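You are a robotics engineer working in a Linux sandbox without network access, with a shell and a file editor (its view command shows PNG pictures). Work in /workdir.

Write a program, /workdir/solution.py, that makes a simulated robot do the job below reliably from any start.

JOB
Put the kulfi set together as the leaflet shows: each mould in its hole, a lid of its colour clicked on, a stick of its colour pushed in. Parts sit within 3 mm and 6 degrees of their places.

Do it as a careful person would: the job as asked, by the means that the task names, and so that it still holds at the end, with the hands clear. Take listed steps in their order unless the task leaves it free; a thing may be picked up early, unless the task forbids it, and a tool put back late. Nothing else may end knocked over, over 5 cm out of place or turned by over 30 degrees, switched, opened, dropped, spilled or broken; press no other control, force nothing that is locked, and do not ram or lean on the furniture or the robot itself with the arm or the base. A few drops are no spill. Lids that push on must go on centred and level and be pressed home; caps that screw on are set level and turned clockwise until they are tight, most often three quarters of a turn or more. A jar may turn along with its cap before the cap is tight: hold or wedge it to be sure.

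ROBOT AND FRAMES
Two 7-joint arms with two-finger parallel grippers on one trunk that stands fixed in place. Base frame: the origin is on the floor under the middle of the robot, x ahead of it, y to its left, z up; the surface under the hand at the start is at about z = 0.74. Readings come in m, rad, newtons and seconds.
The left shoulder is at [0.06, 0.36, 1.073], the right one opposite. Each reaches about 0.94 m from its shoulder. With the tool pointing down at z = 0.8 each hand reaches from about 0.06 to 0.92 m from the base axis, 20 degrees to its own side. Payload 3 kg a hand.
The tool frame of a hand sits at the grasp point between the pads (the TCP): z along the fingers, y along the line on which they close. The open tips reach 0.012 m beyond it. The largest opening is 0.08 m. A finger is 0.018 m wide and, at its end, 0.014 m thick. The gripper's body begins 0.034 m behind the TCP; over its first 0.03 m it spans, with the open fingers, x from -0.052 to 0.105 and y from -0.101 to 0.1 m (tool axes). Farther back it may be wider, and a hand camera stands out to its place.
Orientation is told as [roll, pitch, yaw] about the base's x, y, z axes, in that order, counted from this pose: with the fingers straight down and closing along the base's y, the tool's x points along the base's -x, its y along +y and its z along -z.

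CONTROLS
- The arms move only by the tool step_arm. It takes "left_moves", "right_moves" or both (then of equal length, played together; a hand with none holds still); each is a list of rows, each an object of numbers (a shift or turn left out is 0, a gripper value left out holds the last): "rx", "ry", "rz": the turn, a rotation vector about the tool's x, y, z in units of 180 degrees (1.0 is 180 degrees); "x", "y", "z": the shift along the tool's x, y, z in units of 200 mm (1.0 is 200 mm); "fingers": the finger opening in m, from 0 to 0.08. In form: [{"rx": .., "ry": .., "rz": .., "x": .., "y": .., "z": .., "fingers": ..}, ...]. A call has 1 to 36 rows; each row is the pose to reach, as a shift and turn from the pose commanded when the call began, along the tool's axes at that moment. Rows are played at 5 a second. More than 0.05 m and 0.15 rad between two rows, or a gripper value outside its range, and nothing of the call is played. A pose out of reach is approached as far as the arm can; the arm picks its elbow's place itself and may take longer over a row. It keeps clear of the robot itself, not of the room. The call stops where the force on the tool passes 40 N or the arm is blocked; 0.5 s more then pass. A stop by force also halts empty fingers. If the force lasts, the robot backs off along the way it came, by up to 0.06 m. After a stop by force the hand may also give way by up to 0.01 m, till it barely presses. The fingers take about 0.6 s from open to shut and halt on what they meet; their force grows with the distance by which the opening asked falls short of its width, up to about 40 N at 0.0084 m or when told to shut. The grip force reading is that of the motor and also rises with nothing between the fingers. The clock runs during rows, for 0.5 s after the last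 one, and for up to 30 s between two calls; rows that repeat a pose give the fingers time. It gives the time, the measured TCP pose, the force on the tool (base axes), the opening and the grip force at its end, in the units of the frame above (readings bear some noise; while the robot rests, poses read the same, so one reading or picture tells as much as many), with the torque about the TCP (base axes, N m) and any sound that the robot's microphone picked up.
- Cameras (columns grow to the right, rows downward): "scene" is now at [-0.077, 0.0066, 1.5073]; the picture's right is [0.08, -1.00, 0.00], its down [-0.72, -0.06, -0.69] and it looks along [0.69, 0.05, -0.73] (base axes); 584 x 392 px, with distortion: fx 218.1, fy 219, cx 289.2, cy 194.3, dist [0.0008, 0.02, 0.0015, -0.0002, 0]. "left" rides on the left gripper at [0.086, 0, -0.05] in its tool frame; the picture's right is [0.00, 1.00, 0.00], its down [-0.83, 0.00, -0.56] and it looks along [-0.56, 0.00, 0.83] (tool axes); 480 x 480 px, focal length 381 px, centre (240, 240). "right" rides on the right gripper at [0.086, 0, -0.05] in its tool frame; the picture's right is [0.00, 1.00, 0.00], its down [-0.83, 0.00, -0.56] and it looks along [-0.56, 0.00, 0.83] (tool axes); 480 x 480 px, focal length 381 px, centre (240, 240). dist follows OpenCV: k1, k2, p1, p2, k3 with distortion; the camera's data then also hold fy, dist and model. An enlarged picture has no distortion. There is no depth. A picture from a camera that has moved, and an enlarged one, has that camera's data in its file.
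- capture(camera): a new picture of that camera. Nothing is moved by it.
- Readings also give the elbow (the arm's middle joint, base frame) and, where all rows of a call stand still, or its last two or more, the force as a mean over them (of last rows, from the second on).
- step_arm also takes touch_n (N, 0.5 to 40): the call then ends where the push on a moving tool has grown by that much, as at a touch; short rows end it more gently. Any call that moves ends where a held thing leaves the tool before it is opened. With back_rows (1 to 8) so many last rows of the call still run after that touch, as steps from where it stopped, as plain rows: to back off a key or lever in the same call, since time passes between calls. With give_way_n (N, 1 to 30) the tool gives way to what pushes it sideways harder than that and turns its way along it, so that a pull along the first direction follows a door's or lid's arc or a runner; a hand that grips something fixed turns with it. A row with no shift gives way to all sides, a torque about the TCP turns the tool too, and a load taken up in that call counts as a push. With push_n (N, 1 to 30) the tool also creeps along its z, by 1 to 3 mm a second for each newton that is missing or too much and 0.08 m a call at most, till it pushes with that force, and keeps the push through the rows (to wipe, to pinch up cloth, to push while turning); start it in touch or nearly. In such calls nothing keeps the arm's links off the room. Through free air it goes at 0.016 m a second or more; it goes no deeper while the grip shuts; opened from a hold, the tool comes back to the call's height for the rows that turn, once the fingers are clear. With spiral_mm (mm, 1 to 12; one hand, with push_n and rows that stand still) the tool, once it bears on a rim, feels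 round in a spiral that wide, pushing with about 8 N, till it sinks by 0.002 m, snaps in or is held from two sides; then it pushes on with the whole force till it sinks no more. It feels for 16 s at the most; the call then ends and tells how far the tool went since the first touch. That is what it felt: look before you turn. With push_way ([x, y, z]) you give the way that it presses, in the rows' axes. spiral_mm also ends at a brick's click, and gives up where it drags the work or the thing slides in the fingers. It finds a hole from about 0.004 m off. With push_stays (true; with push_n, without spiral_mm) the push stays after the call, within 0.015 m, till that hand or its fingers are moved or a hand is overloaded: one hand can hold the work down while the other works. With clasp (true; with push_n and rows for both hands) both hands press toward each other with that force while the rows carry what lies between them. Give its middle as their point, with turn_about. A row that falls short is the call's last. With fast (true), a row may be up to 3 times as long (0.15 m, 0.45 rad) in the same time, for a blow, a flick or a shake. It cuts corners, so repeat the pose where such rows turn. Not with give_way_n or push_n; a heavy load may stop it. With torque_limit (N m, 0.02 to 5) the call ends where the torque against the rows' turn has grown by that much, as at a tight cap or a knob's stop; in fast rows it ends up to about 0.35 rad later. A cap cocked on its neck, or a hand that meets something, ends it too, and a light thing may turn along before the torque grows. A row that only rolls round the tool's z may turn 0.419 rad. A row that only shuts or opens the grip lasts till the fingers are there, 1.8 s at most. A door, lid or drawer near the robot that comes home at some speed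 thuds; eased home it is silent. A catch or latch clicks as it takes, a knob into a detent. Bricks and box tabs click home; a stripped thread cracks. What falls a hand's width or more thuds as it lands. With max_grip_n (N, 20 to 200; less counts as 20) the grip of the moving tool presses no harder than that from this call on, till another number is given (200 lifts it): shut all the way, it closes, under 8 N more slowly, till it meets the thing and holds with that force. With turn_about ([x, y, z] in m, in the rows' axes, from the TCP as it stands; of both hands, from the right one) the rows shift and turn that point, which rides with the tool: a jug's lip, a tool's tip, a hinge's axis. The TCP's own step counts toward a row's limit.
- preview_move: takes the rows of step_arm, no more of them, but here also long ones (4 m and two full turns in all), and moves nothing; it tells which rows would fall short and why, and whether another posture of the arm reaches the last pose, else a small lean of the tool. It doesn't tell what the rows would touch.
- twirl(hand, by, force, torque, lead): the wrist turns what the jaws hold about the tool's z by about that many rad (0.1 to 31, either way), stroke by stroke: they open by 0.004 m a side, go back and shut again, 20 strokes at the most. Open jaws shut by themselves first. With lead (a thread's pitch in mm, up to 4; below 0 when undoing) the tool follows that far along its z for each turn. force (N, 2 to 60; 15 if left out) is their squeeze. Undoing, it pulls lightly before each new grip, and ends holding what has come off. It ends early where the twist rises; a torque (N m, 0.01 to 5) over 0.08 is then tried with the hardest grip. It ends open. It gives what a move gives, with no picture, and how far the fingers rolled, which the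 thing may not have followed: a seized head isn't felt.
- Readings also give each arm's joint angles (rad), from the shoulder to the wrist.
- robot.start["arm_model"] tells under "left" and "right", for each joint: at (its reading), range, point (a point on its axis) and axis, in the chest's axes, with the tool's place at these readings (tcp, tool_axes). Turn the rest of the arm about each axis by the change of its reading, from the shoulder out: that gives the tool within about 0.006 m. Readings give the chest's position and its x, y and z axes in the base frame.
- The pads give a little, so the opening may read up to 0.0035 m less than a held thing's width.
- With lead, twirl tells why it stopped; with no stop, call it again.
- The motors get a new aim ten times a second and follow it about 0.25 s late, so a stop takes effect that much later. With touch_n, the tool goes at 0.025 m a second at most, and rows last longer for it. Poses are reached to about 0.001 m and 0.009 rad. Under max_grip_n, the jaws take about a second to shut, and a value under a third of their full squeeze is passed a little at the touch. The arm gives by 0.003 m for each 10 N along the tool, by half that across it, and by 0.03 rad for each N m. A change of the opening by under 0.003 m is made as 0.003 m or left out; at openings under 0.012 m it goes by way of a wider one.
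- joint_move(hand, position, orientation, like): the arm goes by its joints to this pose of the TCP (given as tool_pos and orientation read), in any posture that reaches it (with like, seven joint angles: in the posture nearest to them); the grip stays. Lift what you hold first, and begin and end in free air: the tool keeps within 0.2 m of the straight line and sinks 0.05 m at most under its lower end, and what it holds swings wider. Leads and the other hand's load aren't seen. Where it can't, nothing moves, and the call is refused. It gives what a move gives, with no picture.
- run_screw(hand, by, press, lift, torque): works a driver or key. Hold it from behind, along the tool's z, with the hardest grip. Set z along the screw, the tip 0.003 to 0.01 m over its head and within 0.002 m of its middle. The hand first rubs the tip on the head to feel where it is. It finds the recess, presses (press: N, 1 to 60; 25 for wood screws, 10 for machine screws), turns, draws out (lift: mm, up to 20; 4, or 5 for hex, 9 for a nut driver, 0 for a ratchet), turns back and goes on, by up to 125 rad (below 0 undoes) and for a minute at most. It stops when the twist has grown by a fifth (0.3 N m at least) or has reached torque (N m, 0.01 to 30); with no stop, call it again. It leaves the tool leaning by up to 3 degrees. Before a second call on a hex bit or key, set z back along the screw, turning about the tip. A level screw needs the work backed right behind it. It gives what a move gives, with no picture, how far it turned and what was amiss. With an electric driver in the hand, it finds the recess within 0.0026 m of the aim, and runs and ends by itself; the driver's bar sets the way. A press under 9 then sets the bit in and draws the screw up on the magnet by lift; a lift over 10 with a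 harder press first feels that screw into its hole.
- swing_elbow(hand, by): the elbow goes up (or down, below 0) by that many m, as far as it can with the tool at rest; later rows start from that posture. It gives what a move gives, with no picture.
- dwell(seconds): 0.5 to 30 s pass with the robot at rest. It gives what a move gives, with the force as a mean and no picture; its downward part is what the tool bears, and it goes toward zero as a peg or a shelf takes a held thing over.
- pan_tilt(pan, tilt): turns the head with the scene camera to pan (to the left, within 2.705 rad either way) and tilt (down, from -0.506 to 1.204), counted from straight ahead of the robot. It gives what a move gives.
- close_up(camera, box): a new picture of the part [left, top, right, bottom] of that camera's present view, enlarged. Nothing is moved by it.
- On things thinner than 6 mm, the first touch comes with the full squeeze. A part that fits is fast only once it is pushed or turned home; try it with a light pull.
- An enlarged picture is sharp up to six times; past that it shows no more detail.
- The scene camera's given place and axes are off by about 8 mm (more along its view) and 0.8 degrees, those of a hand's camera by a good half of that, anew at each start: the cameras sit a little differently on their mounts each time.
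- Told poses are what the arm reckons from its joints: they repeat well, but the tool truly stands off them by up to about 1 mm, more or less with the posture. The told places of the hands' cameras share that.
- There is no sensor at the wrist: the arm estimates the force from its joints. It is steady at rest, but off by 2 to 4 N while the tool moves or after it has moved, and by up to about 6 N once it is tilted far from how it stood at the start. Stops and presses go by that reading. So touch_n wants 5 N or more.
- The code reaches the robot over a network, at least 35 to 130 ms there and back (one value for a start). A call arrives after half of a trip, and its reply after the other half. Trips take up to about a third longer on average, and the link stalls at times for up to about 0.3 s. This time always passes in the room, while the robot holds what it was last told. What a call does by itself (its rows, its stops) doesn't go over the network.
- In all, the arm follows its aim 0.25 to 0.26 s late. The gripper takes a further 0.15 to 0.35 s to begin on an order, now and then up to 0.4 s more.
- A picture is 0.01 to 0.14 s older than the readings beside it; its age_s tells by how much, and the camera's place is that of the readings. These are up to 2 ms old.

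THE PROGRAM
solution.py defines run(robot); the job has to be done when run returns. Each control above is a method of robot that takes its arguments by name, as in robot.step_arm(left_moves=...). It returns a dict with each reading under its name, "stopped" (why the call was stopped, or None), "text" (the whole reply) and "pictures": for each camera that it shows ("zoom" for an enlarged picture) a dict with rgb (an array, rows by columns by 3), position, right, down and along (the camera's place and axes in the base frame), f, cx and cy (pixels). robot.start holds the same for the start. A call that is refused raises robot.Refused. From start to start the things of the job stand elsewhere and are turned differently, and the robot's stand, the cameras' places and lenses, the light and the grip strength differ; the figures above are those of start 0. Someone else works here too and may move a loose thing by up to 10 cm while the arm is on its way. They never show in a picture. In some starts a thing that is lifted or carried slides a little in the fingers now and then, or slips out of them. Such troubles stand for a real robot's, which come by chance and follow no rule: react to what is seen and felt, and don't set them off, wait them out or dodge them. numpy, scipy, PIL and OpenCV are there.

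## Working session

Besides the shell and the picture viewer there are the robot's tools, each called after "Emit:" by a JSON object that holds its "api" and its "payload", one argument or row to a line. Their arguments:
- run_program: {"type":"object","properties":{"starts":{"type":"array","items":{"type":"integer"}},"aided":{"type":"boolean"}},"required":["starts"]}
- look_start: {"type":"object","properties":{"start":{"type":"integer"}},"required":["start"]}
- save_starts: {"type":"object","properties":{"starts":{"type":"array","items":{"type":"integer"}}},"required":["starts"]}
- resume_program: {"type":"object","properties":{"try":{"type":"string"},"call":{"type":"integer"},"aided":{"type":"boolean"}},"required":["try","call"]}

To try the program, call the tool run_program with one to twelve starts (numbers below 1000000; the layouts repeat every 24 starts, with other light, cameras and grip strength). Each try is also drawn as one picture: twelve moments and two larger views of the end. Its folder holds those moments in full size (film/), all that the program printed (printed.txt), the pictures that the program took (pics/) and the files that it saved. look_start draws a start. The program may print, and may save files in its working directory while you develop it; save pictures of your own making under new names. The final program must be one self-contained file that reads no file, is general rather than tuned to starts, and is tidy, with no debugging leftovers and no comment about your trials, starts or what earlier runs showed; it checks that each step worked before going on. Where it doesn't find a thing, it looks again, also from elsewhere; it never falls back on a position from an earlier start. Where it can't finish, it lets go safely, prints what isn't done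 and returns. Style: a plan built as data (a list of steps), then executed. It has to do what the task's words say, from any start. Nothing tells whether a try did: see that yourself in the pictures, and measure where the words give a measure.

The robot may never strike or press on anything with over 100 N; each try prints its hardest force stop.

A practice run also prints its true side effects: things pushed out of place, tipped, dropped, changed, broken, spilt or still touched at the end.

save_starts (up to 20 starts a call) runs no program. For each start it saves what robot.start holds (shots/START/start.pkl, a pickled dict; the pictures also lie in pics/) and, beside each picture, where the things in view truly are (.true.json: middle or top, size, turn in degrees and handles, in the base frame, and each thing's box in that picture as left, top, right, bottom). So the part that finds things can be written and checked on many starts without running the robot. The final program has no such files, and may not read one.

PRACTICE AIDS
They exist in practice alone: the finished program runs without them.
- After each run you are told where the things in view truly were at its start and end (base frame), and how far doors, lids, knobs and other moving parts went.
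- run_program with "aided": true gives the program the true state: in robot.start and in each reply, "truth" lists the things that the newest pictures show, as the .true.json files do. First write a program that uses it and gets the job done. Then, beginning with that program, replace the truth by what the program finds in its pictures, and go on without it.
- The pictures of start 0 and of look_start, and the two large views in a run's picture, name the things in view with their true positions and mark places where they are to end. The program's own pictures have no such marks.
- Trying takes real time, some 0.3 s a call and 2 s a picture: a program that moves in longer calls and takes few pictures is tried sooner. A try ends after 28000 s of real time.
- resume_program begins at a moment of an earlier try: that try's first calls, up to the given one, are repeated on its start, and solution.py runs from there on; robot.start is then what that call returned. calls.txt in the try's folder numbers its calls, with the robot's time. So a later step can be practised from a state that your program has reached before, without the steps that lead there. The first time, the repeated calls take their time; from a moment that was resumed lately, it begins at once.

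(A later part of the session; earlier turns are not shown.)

View /workdir/dev/m0.png

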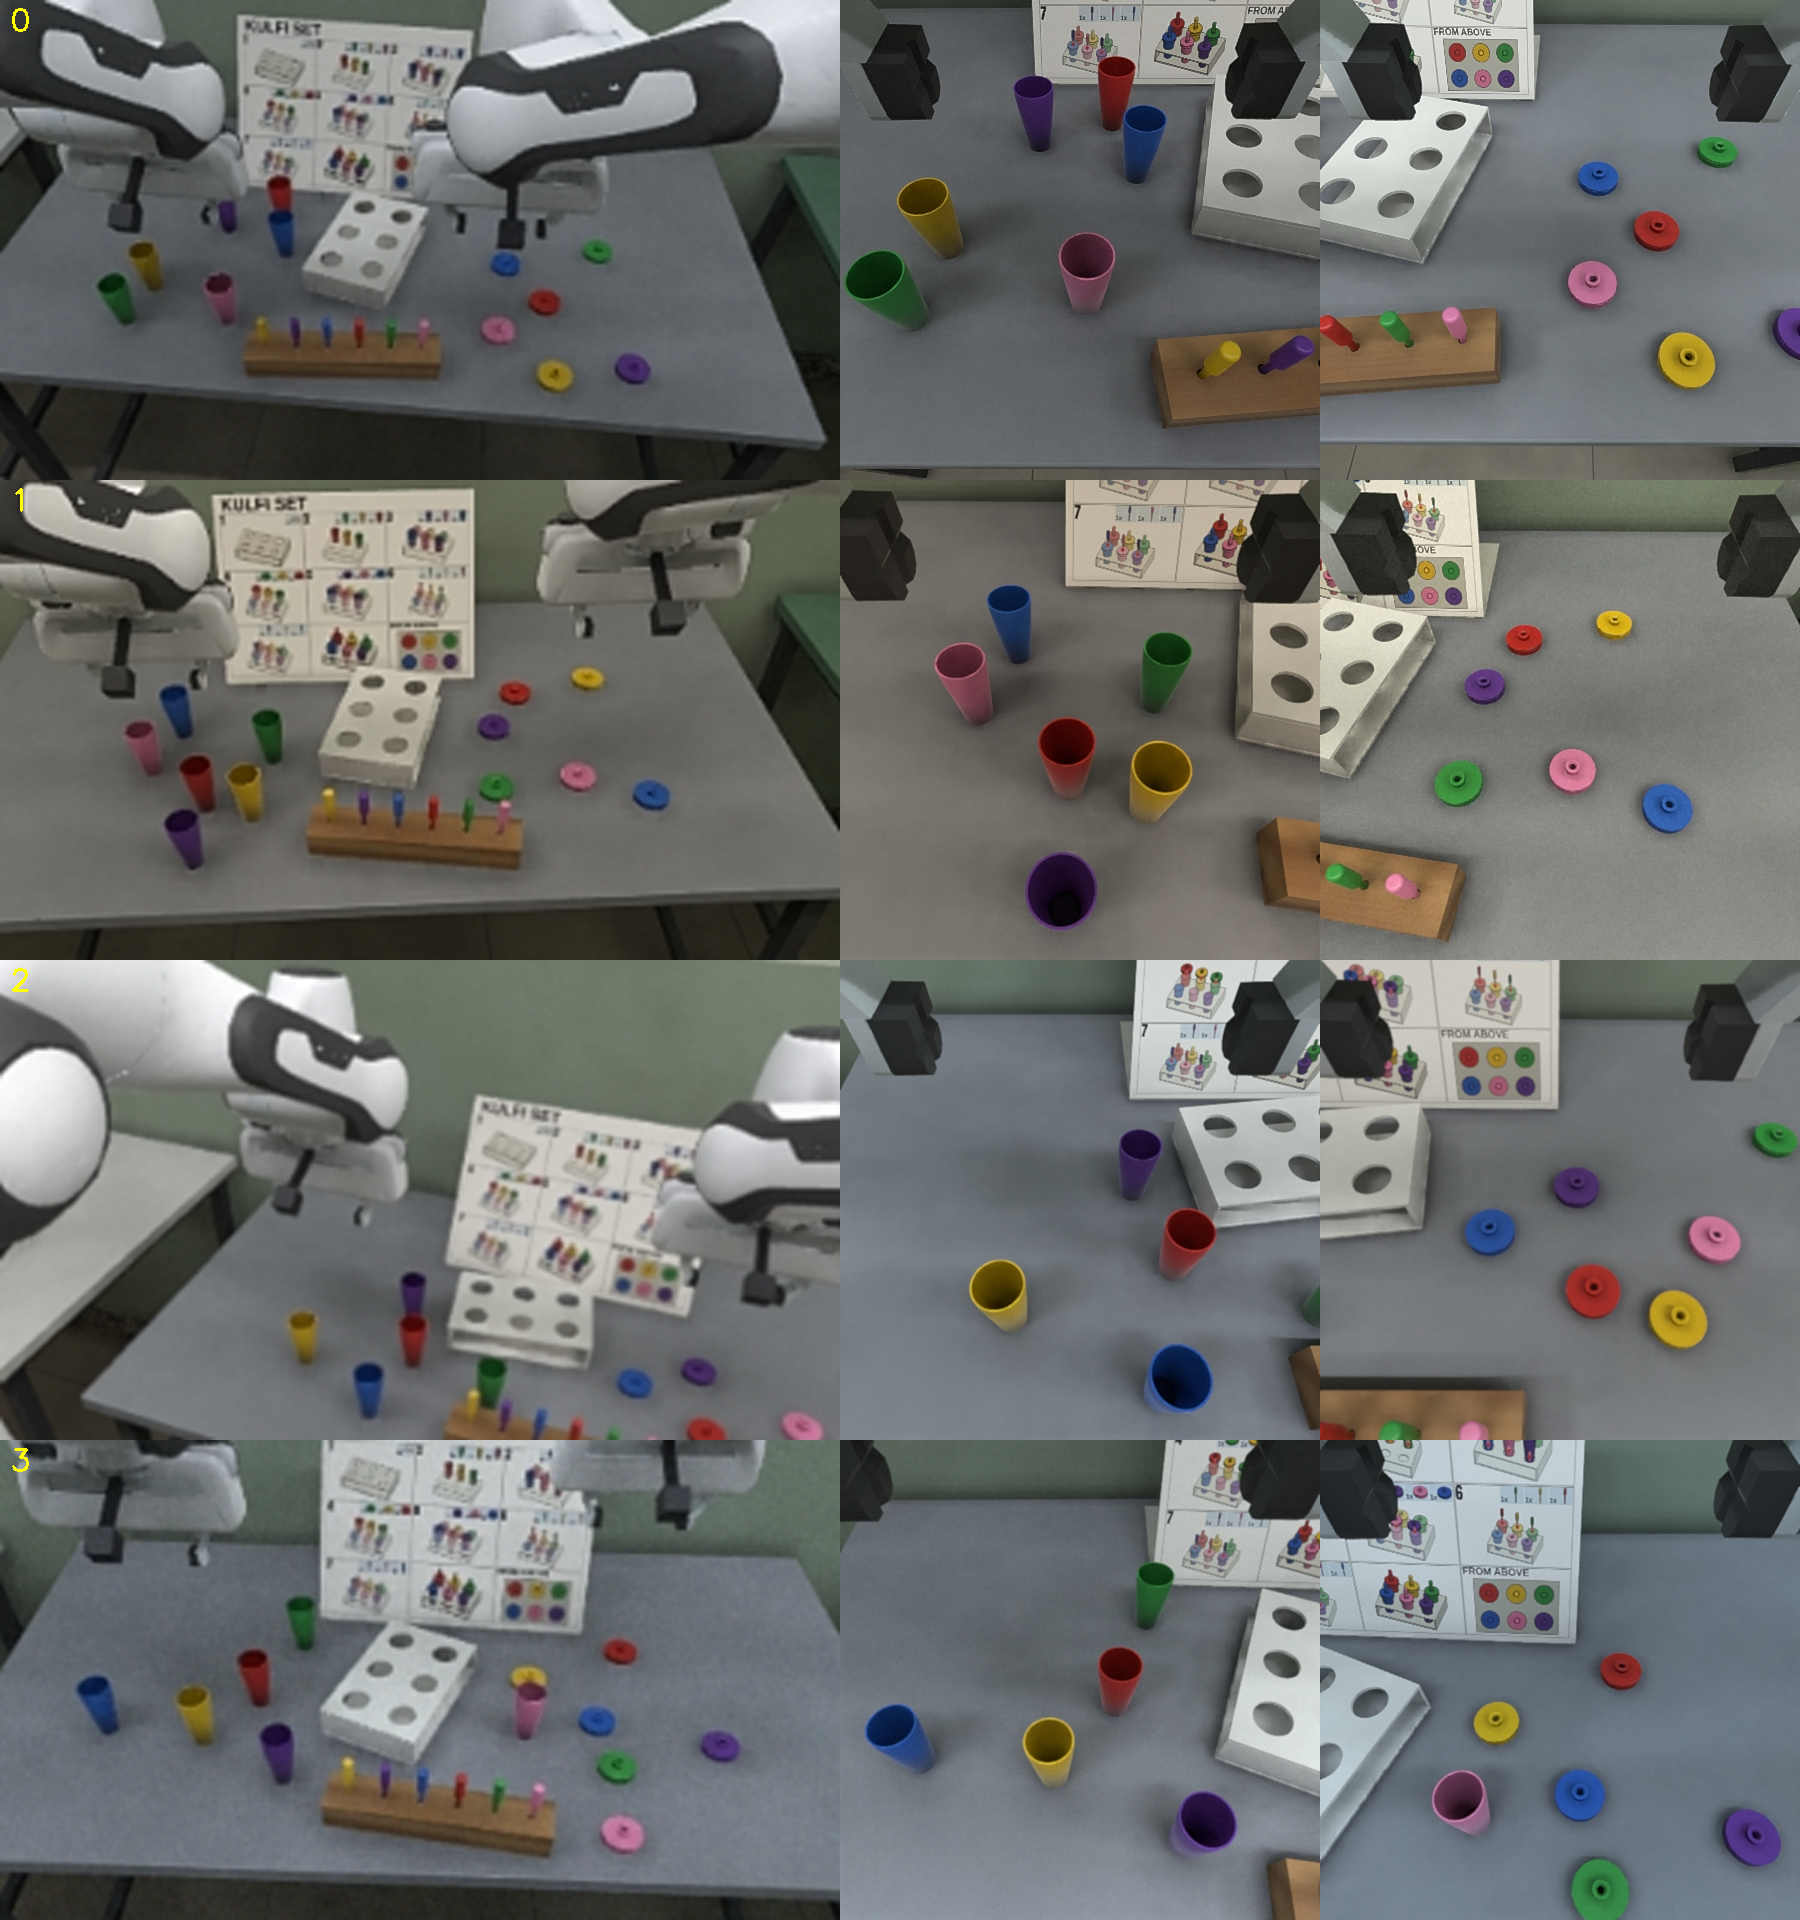

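```bash
cd /workdir; cat > dev/mont2.py <<'E'
import pickle, numpy as np, cv2, json
ims=[]
for s in range(4,24):
    d=pickle.load(open(f'shots/{s}/start.pkl','rb'))
    p=d['pictures']['scene']
    sc=p['rgb']
    v=np.array([0.72,0.05,0.78])-p['position']
    u=int(p['cx']+p['f']*(v@p['right'])/(v@p['along'])); w=int(p['cy']+p['f']*(v@p['down'])/(v@p['along']))
    c=cv2.resize(sc[w-75:w+65,u-120:u+120],(480,280),interpolation=cv2.INTER_CUBIC).copy()
    cv2.putText(c,str(s),(10,30),0,1,(255,255,0),2)
    ims.append(c)
cv2.imwrite('dev/m.png',np.vstack([np.hstack(ims[i*4:i*4+4]) for i in range(5)])[...,::-1])
E
python3 dev/mont2.py; python3 - <<'E'
import json,numpy as np
from collections import defaultdict
D=defaultdict(list)
for s in range(24):
    for x in json.load(open(f'/workdir/shots/{s}/pics/000_scene.true.json'))['things']:
        D[x['name'].split()[-1]].append(x['centre']+x['size']+[x['tilt']])
for k,v in D.items():
    v=np.array(v); print(k,len(v),v.min(0),v.max(0))
E
```

```text
stand 24 [ 0.69  -0.053  0.765  0.216  0.14   0.05   0.   ] [0.826 0.214 0.765 0.216 0.14  0.05  0.   ]
mould 144 [ 0.459 -0.131  0.78   0.042  0.042  0.08   0.   ] [0.938 0.625 0.78  0.042 0.042 0.08  0.   ]
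stick 144 [ 0.483 -0.175  0.791  0.013  0.013  0.092  2.   ] [0.625 0.326 0.791 0.013 0.013 0.092 2.   ]
lid 72 [ 0.483 -0.415  0.749  0.05   0.05   0.018  0.   ] [0.928 0.103 0.749 0.05  0.05  0.018 0.   ]
```

View /workdir/dev/m.png

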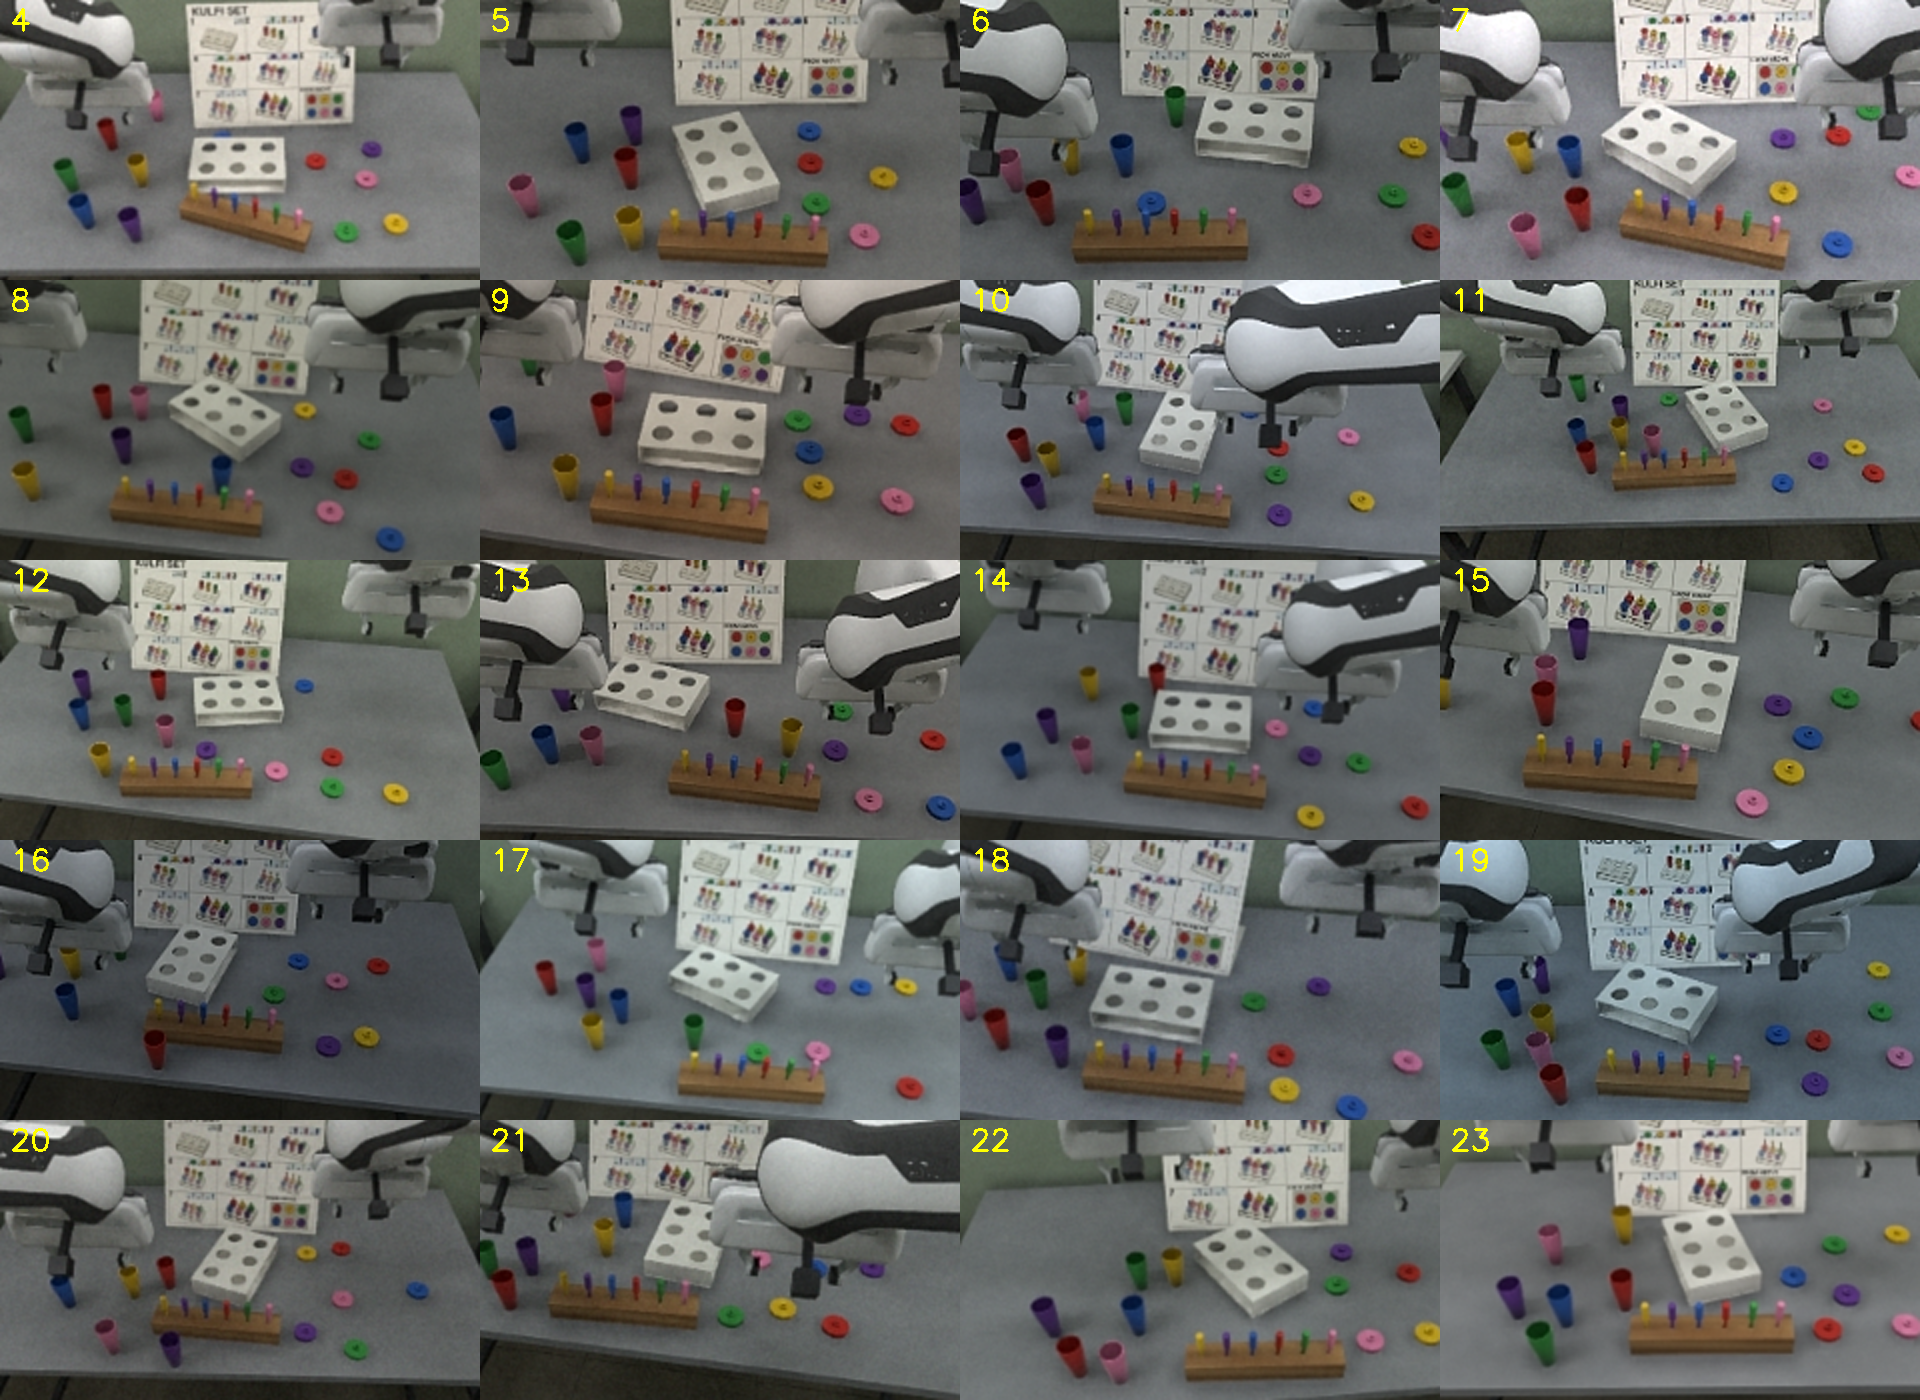

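```bash
cd /workdir; cat > dev/common.py <<'E'
import numpy as np, cv2, pickle, time
from scipy.spatial.transform import Rotation as Rot
R0=np.diag([-1.,1.,-1.])
def rot_of(rpy): return Rot.from_euler('xyz',rpy).as_matrix()@R0
class Arm:
    def __init__(s,robot,side):
        s.r=robot; s.side=side
        s.p=np.array(robot.start[side+'_tool_pos'],float); s.R=rot_of(robot.start[side+'_orientation'])
    def rows(s,wps,step=0.045,astep=0.14,fingers=None):
        rows=[];p,R=s.p,s.R
        for q,Q in wps:
            q=np.array(q,float)
            rv=Rot.from_matrix(R.T@Q).as_rotvec()
            n=max(1,int(np.ceil(max(np.linalg.norm(q-p)/step,np.linalg.norm(rv)/astep))))
            for i in range(1,n+1):
                pi=p+(q-p)*i/n; Ri=R@Rot.from_rotvec(rv*i/n).as_matrix()
                d=s.R.T@(pi-s.p)/0.2; w=Rot.from_matrix(s.R.T@Ri).as_rotvec()/np.pi
                row=dict(x=d[0],y=d[1],z=d[2],rx=w[0],ry=w[1],rz=w[2])
                if fingers is not None: row['fingers']=fingers
                rows.append({k:float(v) for k,v in row.items()})
            p,R=q,Q
        return rows,p,R
    def go(s,q,Q=None,fingers=None,step=0.045,**kw):
        Q=s.R if Q is None else Q
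        rows,p,R=s.rows([(q,Q)],step=step,fingers=fingers)
        o=s.r.step_arm(**{s.side+'_moves':rows},**kw)
        s.p,s.R=p,R
        if o['stopped']:
            s.p=np.array(o[s.side+'_tool_pos']); s.R=rot_of(o[s.side+'_orientation'])
        return o
E
cat dev/common.py > solution.py; cat >> solution.py <<'E'
def run(robot):
    print(robot.start.keys()); print(robot.start.get('truth'))
    L=Arm(robot,'left');R=Arm(robot,'right')
    t=time.time()
    o=L.go([0.5,0.5,1.05]); print(o['text'], list(o['pictures']), time.time()-t)
    o=R.go([0.5,-0.4,1.05]); print(o['text'], time.time()-t)
    o=robot.capture(camera='scene'); print(o['text'],time.time()-t)
    o=robot.close_up(camera='scene',box=[225,95,320,160]); print(o['text'],{k:(v if k!='rgb' else v.shape) for k,v in o['pictures']['zoom'].items()},time.time()-t)
    o=L.go([0.70,0.12,1.0],rot_of([0,-0.9,0])); print(o['text'])
    o=robot.capture(camera='left')
    o=robot.close_up(camera='left',box=[0,0,480,480]); print(o['text'],{k:(v if k!='rgb' else v.shape) for k,v in o['pictures']['zoom'].items()},time.time()-t)
    o=robot.close_up(camera='left',box=[120,120,360,360]); print(o['text'],{k:(v if k!='rgb' else v.shape) for k,v in o['pictures']['zoom'].items()},time.time()-t)
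    o=L.go([0.70,0.12,0.92],rot_of([0,0,0])); print(o['text'])
    o=robot.capture(camera='left')
    o=R.go([0.62,-0.173,0.82]); print(o['text'])
    o=robot.capture(camera='right')
E
```

```text
(no output)
```

Emit:
{"api": "run_program", "payload": {
  "starts": [0],
  "aided": true
}}

```text
start 0: the program ran to its end; ended at 14 s after 12 calls; force stops 0; side effects: none; picture: runs/004_start0/film.png
truly, at the start (base frame, m): kulfi stand middle [0.727, 0.124, 0.765], turned 165.0 degrees; red mould middle [0.816, 0.291, 0.78], turned -116.0 degrees; red stick middle [0.501, 0.108, 0.791], turned -86.0 degrees; yellow mould middle [0.625, 0.464, 0.78], turned -18.0 degrees; yellow stick middle [0.49, 0.242, 0.791], turned -86.0 degrees; green mould middle [0.551, 0.481, 0.78], turned -22.0 degrees; green stick middle [0.504, 0.063, 0.791], turned -86.0 degrees; blue mould middle [0.726, 0.268, 0.78], turned 44.0 degrees; blue stick middle [0.497, 0.153, 0.791], turned -86.0 degrees; pink mould middle [0.567, 0.326, 0.78], turned 30.0 degrees; pink stick middle [0.508, 0.018, 0.791], turned -86.0 degrees; purple mould middle [0.779, 0.382, 0.78], turned -51.0 degrees; purple stick middle [0.494, 0.197, 0.791], turned -86.0 degrees; red lid middle [0.65, -0.173, 0.749], turned -175.0 degrees; yellow lid middle [0.502, -0.179, 0.749], turned -103.0 degrees; green lid middle [0.781, -0.273, 0.749], turned 92.0 degrees
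truly, at the end (base frame, m): kulfi stand middle [0.727, 0.124, 0.765], turned 165.0 degrees; red mould middle [0.816, 0.291, 0.78], turned -116.0 degrees; red stick middle [0.501, 0.108, 0.791], turned -86.0 degrees; yellow mould middle [0.625, 0.464, 0.78], turned -18.0 degrees; yellow stick middle [0.49, 0.242, 0.791], turned -86.0 degrees; green mould middle [0.551, 0.481, 0.78], turned -22.0 degrees; green stick middle [0.504, 0.063, 0.791], turned -86.0 degrees; blue mould middle [0.726, 0.268, 0.78], turned 44.0 degrees; blue stick middle [0.497, 0.153, 0.791], turned -86.0 degrees; pink mould middle [0.567, 0.326, 0.78], turned 30.0 degrees; pink stick middle [0.508, 0.018, 0.791], turned -86.0 degrees; purple mould middle [0.779, 0.382, 0.78], turned -51.0 degrees; purple stick middle [0.494, 0.197, 0.791], turned -86.0 degrees; red lid middle [0.65, -0.173, 0.749], turned -175.0 degrees; yellow lid middle [0.502, -0.179, 0.749], turned -103.0 degrees; green lid middle [0.781, -0.273, 0.749], turned 92.0 degrees
s allow a turn about the tool's z of: [5.585, -0.175]
chest position: [-0.0001, -0.0, 1.0731]
chest axes: [[1.0, 0.0, 0.0], [0.0, 1.0, 0.0], [0.0, 0.0, 1.0]]
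head pan, tilt: [0.077, 0.812]
1.00 times; it has an f, cx and cy of its own {'position': array([0.6057, 0.1228, 0.9635]), 'right': array([0.004 , 1.    , 0.0018]), 'down': array([ 0.0747, -0.0021,  0.9972]), 'along': array([ 0.9972, -0.0038, -0.0748]), 'f': 381.4, 'cx': 240.0, 'cy': 240.0, 'age_s': 0.026, 'rgb': (480, 480, 3)} 3.75579571723938
2.00 times; it has an f, cx and cy of its own {'position': array([0.6057, 0.1228, 0.9635]), 'right': array([0.0039, 1.    , 0.0018]), 'down': array([ 0.0747, -0.0021,  0.9972]), 'along': array([ 0.9972, -0.0037, -0.0748]), 'f': 762.8, 'cx': 240.0, 'cy': 240.0, 'age_s': 0.019, 'rgb': (480, 480, 3)} 4.013695955276489
clock: 10.8
left_tool_pos: [0.6998, 0.1213, 0.9201]
left_orientation: [0.0, -0.002, -0.002]
left_contact_force: [0.6, -0.6, -0.2]
left_ft_torque: [0.11, 0.0, -0.06]
left_finger_gap: 0.08
left_finger_force: 0.0
left_joint angles: [-0.068, 0.634, 0.508, 1.644, -0.361, 0.956, 0.567]
left_elbow: [0.3071, 0.3371, 1.285]
right_tool_pos: [0.5004, -0.3994, 1.0502]
right_orientation: [0.0, 0.0, -0.002]
right_contact_force: [-0.5, -0.5, -1.3]
right_ft_torque: [-0.01, -0.03, -0.03]
right_finger_gap: 0.08
right_finger_force: 0.1
right_joint angles: [0.204, -0.304, -0.281, 2.443, -0.099, 0.993, -0.01]
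right_elbow: [0.0461, -0.386, 1.3981]
left joints allow a turn about the tool's z of: [4.538, -1.745]
chest position: [-0.0002, -0.0001, 1.0731]
chest axes: [[1.0, 0.0, 0.0001], [0.0, 1.0, 0.0001], [-0.0001, -0.0001, 1.0]]
head pan, tilt: [0.077, 0.812]
clock: 13.7
left_tool_pos: [0.6997, 0.1217, 0.9202]
left_orientation: [0.0, -0.002, 0.0]
left_contact_force: [-0.1, -1.6, -0.9]
left_ft_torque: [-0.05, 0.03, -0.04]
left_finger_gap: 0.08
left_finger_force: 0.0
left_joint angles: [-0.07, 0.634, 0.51, 1.646, -0.361, 0.956, 0.567]
left_elbow: [0.3071, 0.3371, 1.285]
right_tool_pos: [0.6201, -0.1734, 0.82]
right_orientation: [0.0, 0.002, -0.002]
right_contact_force: [1.2, -0.6, -1.1]
right_ft_torque: [-0.03, 0.14, -0.01]
right_finger_gap: 0.08
right_finger_force: 0.0
right_joint angles: [0.436, 0.518, -0.112, 2.061, 0.103, 0.567, 0.253]
right_elbow: [0.2699, -0.272, 1.3068]
right joints allow a turn about the tool's z of: [2.443, -4.538]
chest position: [-0.0001, -0.0, 1.0731]
chest axes: [[1.0, 0.0, 0.0], [0.0, 1.0, 0.0], [0.0, 0.0, 1.0]]
head pan, tilt: [0.077, 0.812]
```

```bash
cd /workdir/runs/004_start0; ls . pics film; cat calls.txt; grep -vE '^(chest|head|.*joint angles|.*elbow|.*finger|.*torque)' printed.txt | cut -c1-400 | head -70
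```

```text
.:
calls.txt
film
film.png
pics
printed.txt
solution.py

film:
00_0s.png
01_0s.png
02_5s.png
03_5s.png
04_5s.png
05_5s.png
06_5s.png
07_11s.png
08_11s.png
09_11s.png
10_14s.png
11_14s.png

pics:
000_left.json
000_left.png
000_right.json
000_right.png
000_scene.json
000_scene.png
004_scene.json
004_scene.png
005_zoom.json
005_zoom.png
007_left.json
007_left.png
008_zoom.json
008_zoom.png
009_zoom.json
009_zoom.png
012_left.json
012_left.png
014_right.json
014_right.png
1 2.1 s step_arm
2 5.0 s step_arm
3 5.1 s capture
4 5.2 s close_up
5 8.6 s step_arm
6 8.6 s capture
7 8.7 s close_up
8 8.8 s close_up
9 10.8 s step_arm
10 10.8 s capture
11 13.7 s step_arm
12 13.8 s capture
[{'name': 'kulfi stand', 'centre': [0.727, 0.124, 0.765], 'size': [0.216, 0.14, 0.05], 'yaw': 165.0, 'tilt': 0, 'foot_top_z': [0.74, 0.79]}, {'name': 'red mould', 'centre': [0.816, 0.291, 0.78], 'size': [0.042, 0.042, 0.08], 'yaw': -116.0, 'tilt': 0, 'foot_top_z': [0.74, 0.82]}, {'name': 'red stick', 'centre': [0.501, 0.108, 0.791], 'size': [0.013, 0.013, 0.092], 'yaw': -86.0, 'tilt': 2, 'foot_top
clock: 2.1
left_tool_pos: [0.5002, 0.4996, 1.0499]
left_orientation: [0.0, 0.0, 0.0]
left_contact_force: [-0.6, -1.4, -0.2]
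right_tool_pos: [0.4809, -0.0647, 1.0438]
right_orientation: [0.0, 0.002, -0.002]
right_contact_force: [1.4, 0.0, -1.1]
left joints allow a turn about the tool's z of: [3.491, -2.443]
clock: 5.0
left_tool_pos: [0.5004, 0.4991, 1.0504]
left_orientation: [0.0, 0.0, 0.0]
left_contact_force: [-0.6, -1.1, -1.3]
right_tool_pos: [0.5008, -0.3992, 1.05]
right_orientation: [0.0, 0.002, -0.002]
right_contact_force: [0.7, 0.1, -1.2]
right joints allow a turn about the tool's z of: [2.094, -4.363]
taken 1.9908804893493652
6.05 times; it has an f, cx and cy of its own {'position': array([-0.0769,  0.0067,  1.5073]), 'right': array([ 0.0765, -0.9971,  0.    ]), 'down': array([-0.7235, -0.0555, -0.6881]), 'along': array([ 0.6861,  0.0526, -0.7256]), 'f': 1318.7, 'cx': 392.7, 'cy': 598.2, 'age_s': 0.026, 'rgb': (391, 584, 3)} 2.2899527549743652
clock: 8.6
left_tool_pos: [0.6997, 0.1219, 0.9999]
left_orientation: [0.003, -0.898, -0.007]
left_contact_force: [0.5, -0.5, -0.3]
right_tool_pos: [0.5005, -0.3992, 1.05]
right_orientation: [0.0, 0.002, -0.002]
right_contact_force: [-0.1, -0.6, -1.4]
left joints allow a turn about the tool's z of: [5.585, -0.175]
1.00 times; it has an f, cx and cy of its own {'position': array([0.6057, 0.1228, 0.9635]), 'right': array([0.004 , 1.    , 0.0018]), 'down': array([ 0.0747, -0.0021,  0.9972]), 'along': array([ 0.9972, -0.0038, -0.0748]), 'f': 381.4, 'cx': 240.0, 'cy': 240.0, 'age_s': 0.026, 'rgb': (480, 480, 3)} 3.75579571723938
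2.00 times; it has an f, cx and cy of its own {'position': array([0.6057, 0.1228, 0.9635]), 'right': array([0.0039, 1.    , 0.0018]), 'down': array([ 0.0747, -0.0021,  0.9972]), 'along': array([ 0.9972, -0.0037, -0.0748]), 'f': 762.8, 'cx': 240.0, 'cy': 240.0, 'age_s': 0.019, 'rgb': (480, 480, 3)} 4.013695955276489
clock: 10.8
left_tool_pos: [0.6998, 0.1213, 0.9201]
left_orientation: [0.0, -0.002, -0.002]
left_contact_force: [0.6, -0.6, -0.2]
right_tool_pos: [0.5004, -0.3994, 1.0502]
right_orientation: [0.0, 0.0, -0.002]
right_contact_force: [-0.5, -0.5, -1.3]
left joints allow a turn about the tool's z of: [4.538, -1.745]
clock: 13.7
left_tool_pos: [0.6997, 0.1217, 0.9202]
left_orientation: [0.0, -0.002, 0.0]
left_contact_force: [-0.1, -1.6, -0.9]
right_tool_pos: [0.6201, -0.1734, 0.82]
right_orientation: [0.0, 0.002, -0.002]
right_contact_force: [1.2, -0.6, -1.1]
right joints allow a turn about the tool's z of: [2.443, -4.538]
```

```bash
cd /workdir/runs/004_start0/pics; python3 -c "
import cv2,numpy as np
a=cv2.resize(cv2.imread('005_zoom.png'),None,fx=1.5,fy=1.5,interpolation=cv2.INTER_CUBIC)
b=cv2.resize(cv2.imread('008_zoom.png')[::-1,::-1],None,fx=2,fy=2,interpolation=cv2.INTER_CUBIC)
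c=np.zeros((960+480,960+876,3),np.uint8)
c[:960,:960]=b; c[:a.shape[0],960:960+a.shape[1]]=a
c[960:,:480]=cv2.imread('009_zoom.png')[::-1,::-1]
c[960:,480:960]=cv2.imread('012_left.png')[::-1,::-1]
c[960:,960:1440]=cv2.imread('014_right.png')[::-1,::-1]
cv2.imwrite('/workdir/dev/v.png',c)
"
```

```text
(no output)
```

View /workdir/dev/v.png

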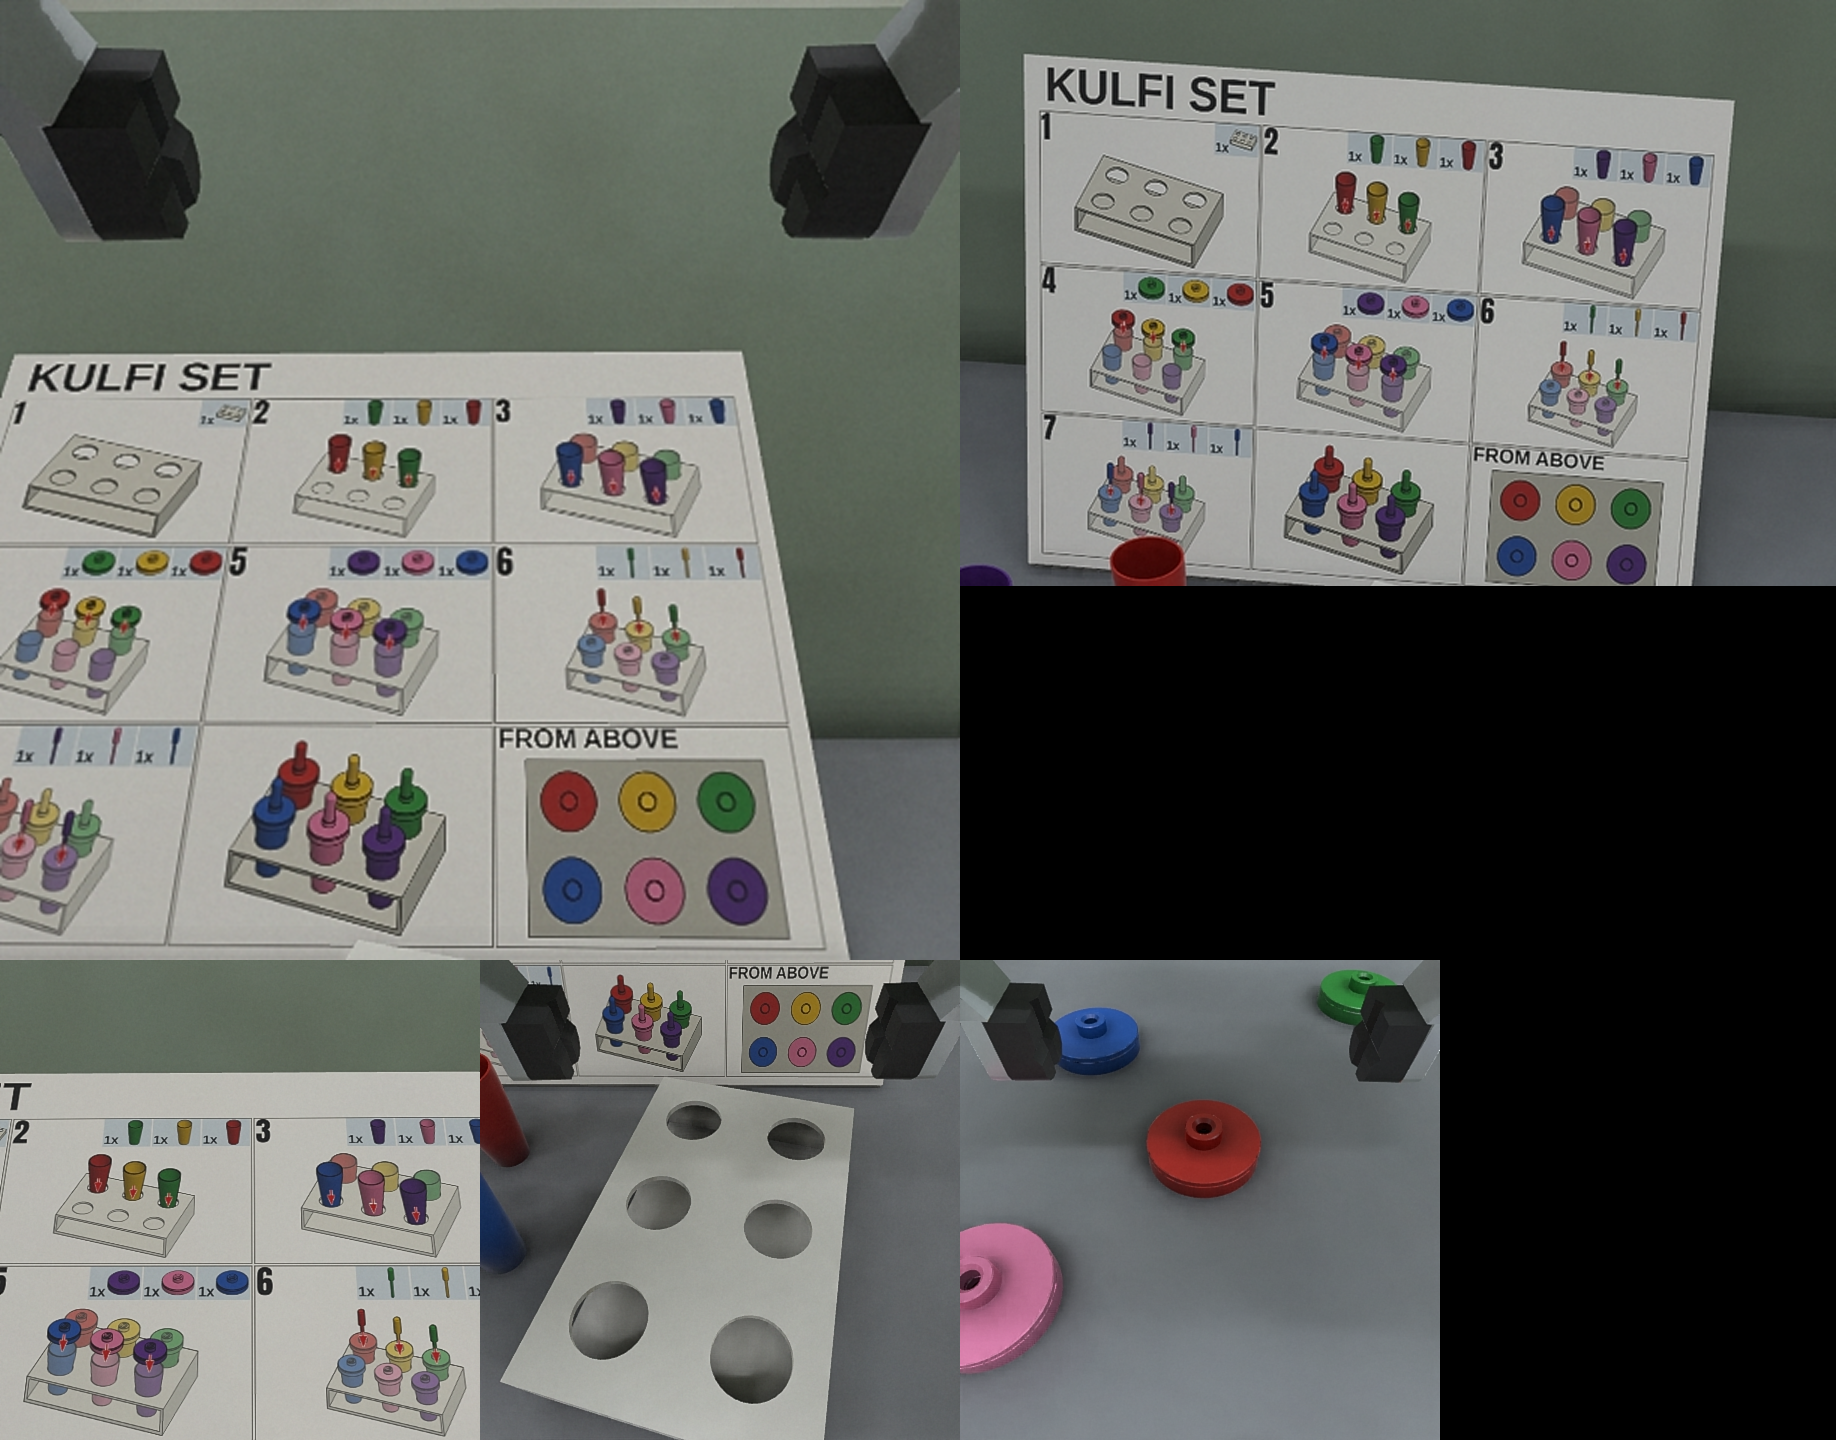

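View /workdir/runs/004_start0/film.png

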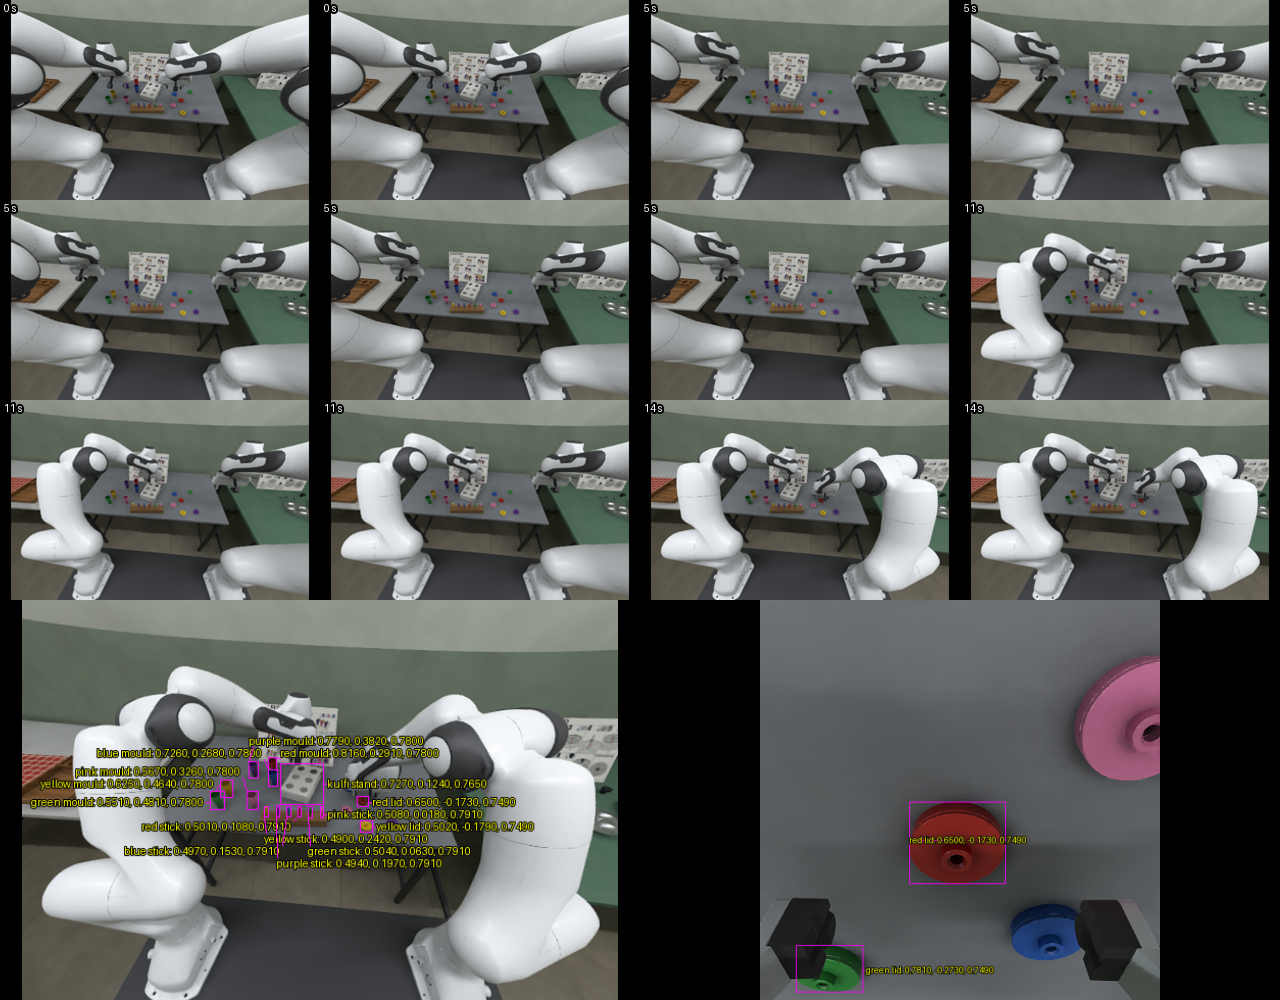

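```bash
cd /workdir; cat > dev/a1.py <<'E'
import json,numpy as np,cv2
c=json.load(open('runs/004_start0/pics/012_left.json'))
def bp(u,v,z):
    d=np.array(c['along'])+(u-c['cx'])/c['f']*np.array(c['right'])+(v-c['cy'])/c['f']*np.array(c['down'])
    p=np.array(c['position']); return p+d*(z-p[2])/d[2]
P=[(694,1120),(796,1138),(658,1203),(778,1229),(608,1320),(751,1360)]
Q=np.array([bp(479-(u-480),479-(v-960),0.79) for u,v in P]); print(Q, Q.mean(0))
print(np.linalg.norm(Q[0]-Q[1]),np.linalg.norm(Q[2]-Q[3]),np.linalg.norm(Q[4]-Q[5]),np.linalg.norm(Q[0]-Q[4]),np.linalg.norm(Q[1]-Q[5]))
print(np.linalg.norm(bp(479-(710-480),479-(1360-960),.79)-bp(479-(793-480),479-(1360-960),.79)))
SL=np.array([.06,.36]);SR=np.array([.06,-.36])
for s in range(24):
    T=json.load(open(f'shots/{s}/pics/000_scene.true.json'))['things']
    st=T[0]; a=np.radians(st['yaw']); ex=np.array([np.cos(a),np.sin(a)]); ey=np.array([-ex[1],ex[0]])
    H=np.array([st['centre'][:2]+ex*i*.07+ey*j*.035 for i in(-1,0,1) for j in(-1,1)])
    dl=np.linalg.norm(H-SL,axis=1);dr=np.linalg.norm(H-SR,axis=1)
    M=np.array([t['centre'][:2] for t in T if 'mould' in t['name']]); Ld=np.array([t['centre'][:2] for t in T if 'lid' in t['name']]); S=np.array([t['centre'][:2] for t in T if 'stick' in t['name']])
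    md=np.minimum(np.linalg.norm(M-SL,axis=1),np.linalg.norm(M-SR,axis=1)); ld=np.minimum(np.linalg.norm(Ld-SL,axis=1),np.linalg.norm(Ld-SR,axis=1))
    print(s,st['centre'][:2],st['yaw'],'holes L %.3f R %.3f best %.3f'%(dl.max(),dr.max(),np.minimum(dl,dr).max()),'mould %.3f lid %.3f'%(md.max(),ld.max()),'rack',S.mean(0).round(3))
E
python3 dev/a1.py
```

```text
[[0.79898906 0.13809479 0.79      ]
 [0.78263694 0.07220616 0.79      ]
 [0.73276123 0.15611757 0.79      ]
 [0.71574399 0.08963312 0.79      ]
 [0.66683185 0.1737085  0.79      ]
 [0.64910959 0.10747485 0.79      ]] [0.72434544 0.1228725  0.79      ]
0.0678874294092769 0.06862774572032249 0.0685636481873847 0.13687170898087264 0.1381066056222969
0.03676999263083087
0 [0.727, 0.124] 165.0 holes L 0.781 R 0.896 best 0.781 mould 0.759 lid 0.726 rack [0.499 0.13 ]
1 [0.806, 0.02] 165.0 holes L 0.895 R 0.913 best 0.884 mould 0.772 lid 0.869 rack [ 0.579 -0.02 ]
2 [0.789, 0.126] 97.0 holes L 0.828 R 0.940 best 0.828 mould 0.703 lid 0.802 rack [0.549 0.034]
3 [0.728, 0.043] -23.0 holes L 0.811 R 0.850 best 0.809 mould 0.803 lid 0.791 rack [ 0.51  -0.013]
4 [0.705, 0.05] -90.0 holes L 0.779 R 0.832 best 0.760 mould 0.854 lid 0.713 rack [0.539 0.03 ]
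5 [0.698, 0.034] -160.0 holes L 0.790 R 0.826 best 0.790 mould 0.739 lid 0.695 rack [ 0.508 -0.005]
6 [0.792, -0.05] 82.0 holes L 0.899 R 0.862 best 0.850 mould 0.812 lid 0.709 rack [0.513 0.109]
7 [0.732, 0.074] -125.0 holes L 0.781 R 0.878 best 0.781 mould 0.693 lid 0.815 rack [0.525 0.002]
8 [0.778, 0.086] 54.0 holes L 0.823 R 0.923 best 0.823 mould 0.724 lid 0.831 rack [0.501 0.123]
9 [0.69, 0.075] 91.0 holes L 0.755 R 0.834 best 0.755 mould 0.783 lid 0.763 rack [0.507 0.09 ]
10 [0.726, 0.085] -11.0 holes L 0.796 R 0.876 best 0.796 mould 0.725 lid 0.679 rack [0.501 0.106]
11 [0.803, -0.051] 24.0 holes L 0.920 R 0.876 best 0.876 mould 0.852 lid 0.877 rack [0.604 0.072]
12 [0.784, 0.089] -78.0 holes L 0.841 R 0.910 best 0.841 mould 0.737 lid 0.615 rack [0.506 0.164]
13 [0.778, 0.214] 73.0 holes L 0.777 R 0.997 best 0.777 mould 0.708 lid 0.852 rack [0.528 0.003]
14 [0.705, 0.05] -90.0 holes L 0.779 R 0.832 best 0.760 mould 0.784 lid 0.580 rack [0.527 0.047]
15 [0.761, 0.035] 175.0 holes L 0.850 R 0.882 best 0.845 mould 0.824 lid 0.785 rack [0.551 0.143]
16 [0.805, 0.171] -14.0 holes L 0.839 R 0.987 best 0.839 mould 0.885 lid 0.818 rack [0.602 0.097]
17 [0.773, 0.044] -117.0 holes L 0.821 R 0.897 best 0.821 mould 0.755 lid 0.772 rack [ 0.487 -0.032]
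18 [0.721, 0.14] -95.0 holes L 0.749 R 0.902 best 0.749 mould 0.733 lid 0.778 rack [0.539 0.093]
19 [0.727, 0.094] -115.0 holes L 0.760 R 0.885 best 0.760 mould 0.734 lid 0.791 rack [0.517 0.052]
20 [0.742, 0.069] 160.0 holes L 0.814 R 0.877 best 0.814 mould 0.791 lid 0.791 rack [0.55  0.102]
21 [0.826, 0.119] -6.0 holes L 0.879 R 0.980 best 0.879 mould 0.849 lid 0.675 rack [0.619 0.214]
22 [0.752, -0.053] -148.0 holes L 0.870 R 0.832 best 0.832 mould 0.729 lid 0.662 rack [ 0.504 -0.062]
23 [0.787, 0.004] 16.0 holes L 0.885 R 0.889 best 0.877 mould 0.821 lid 0.806 rack [ 0.579 -0.002]
```

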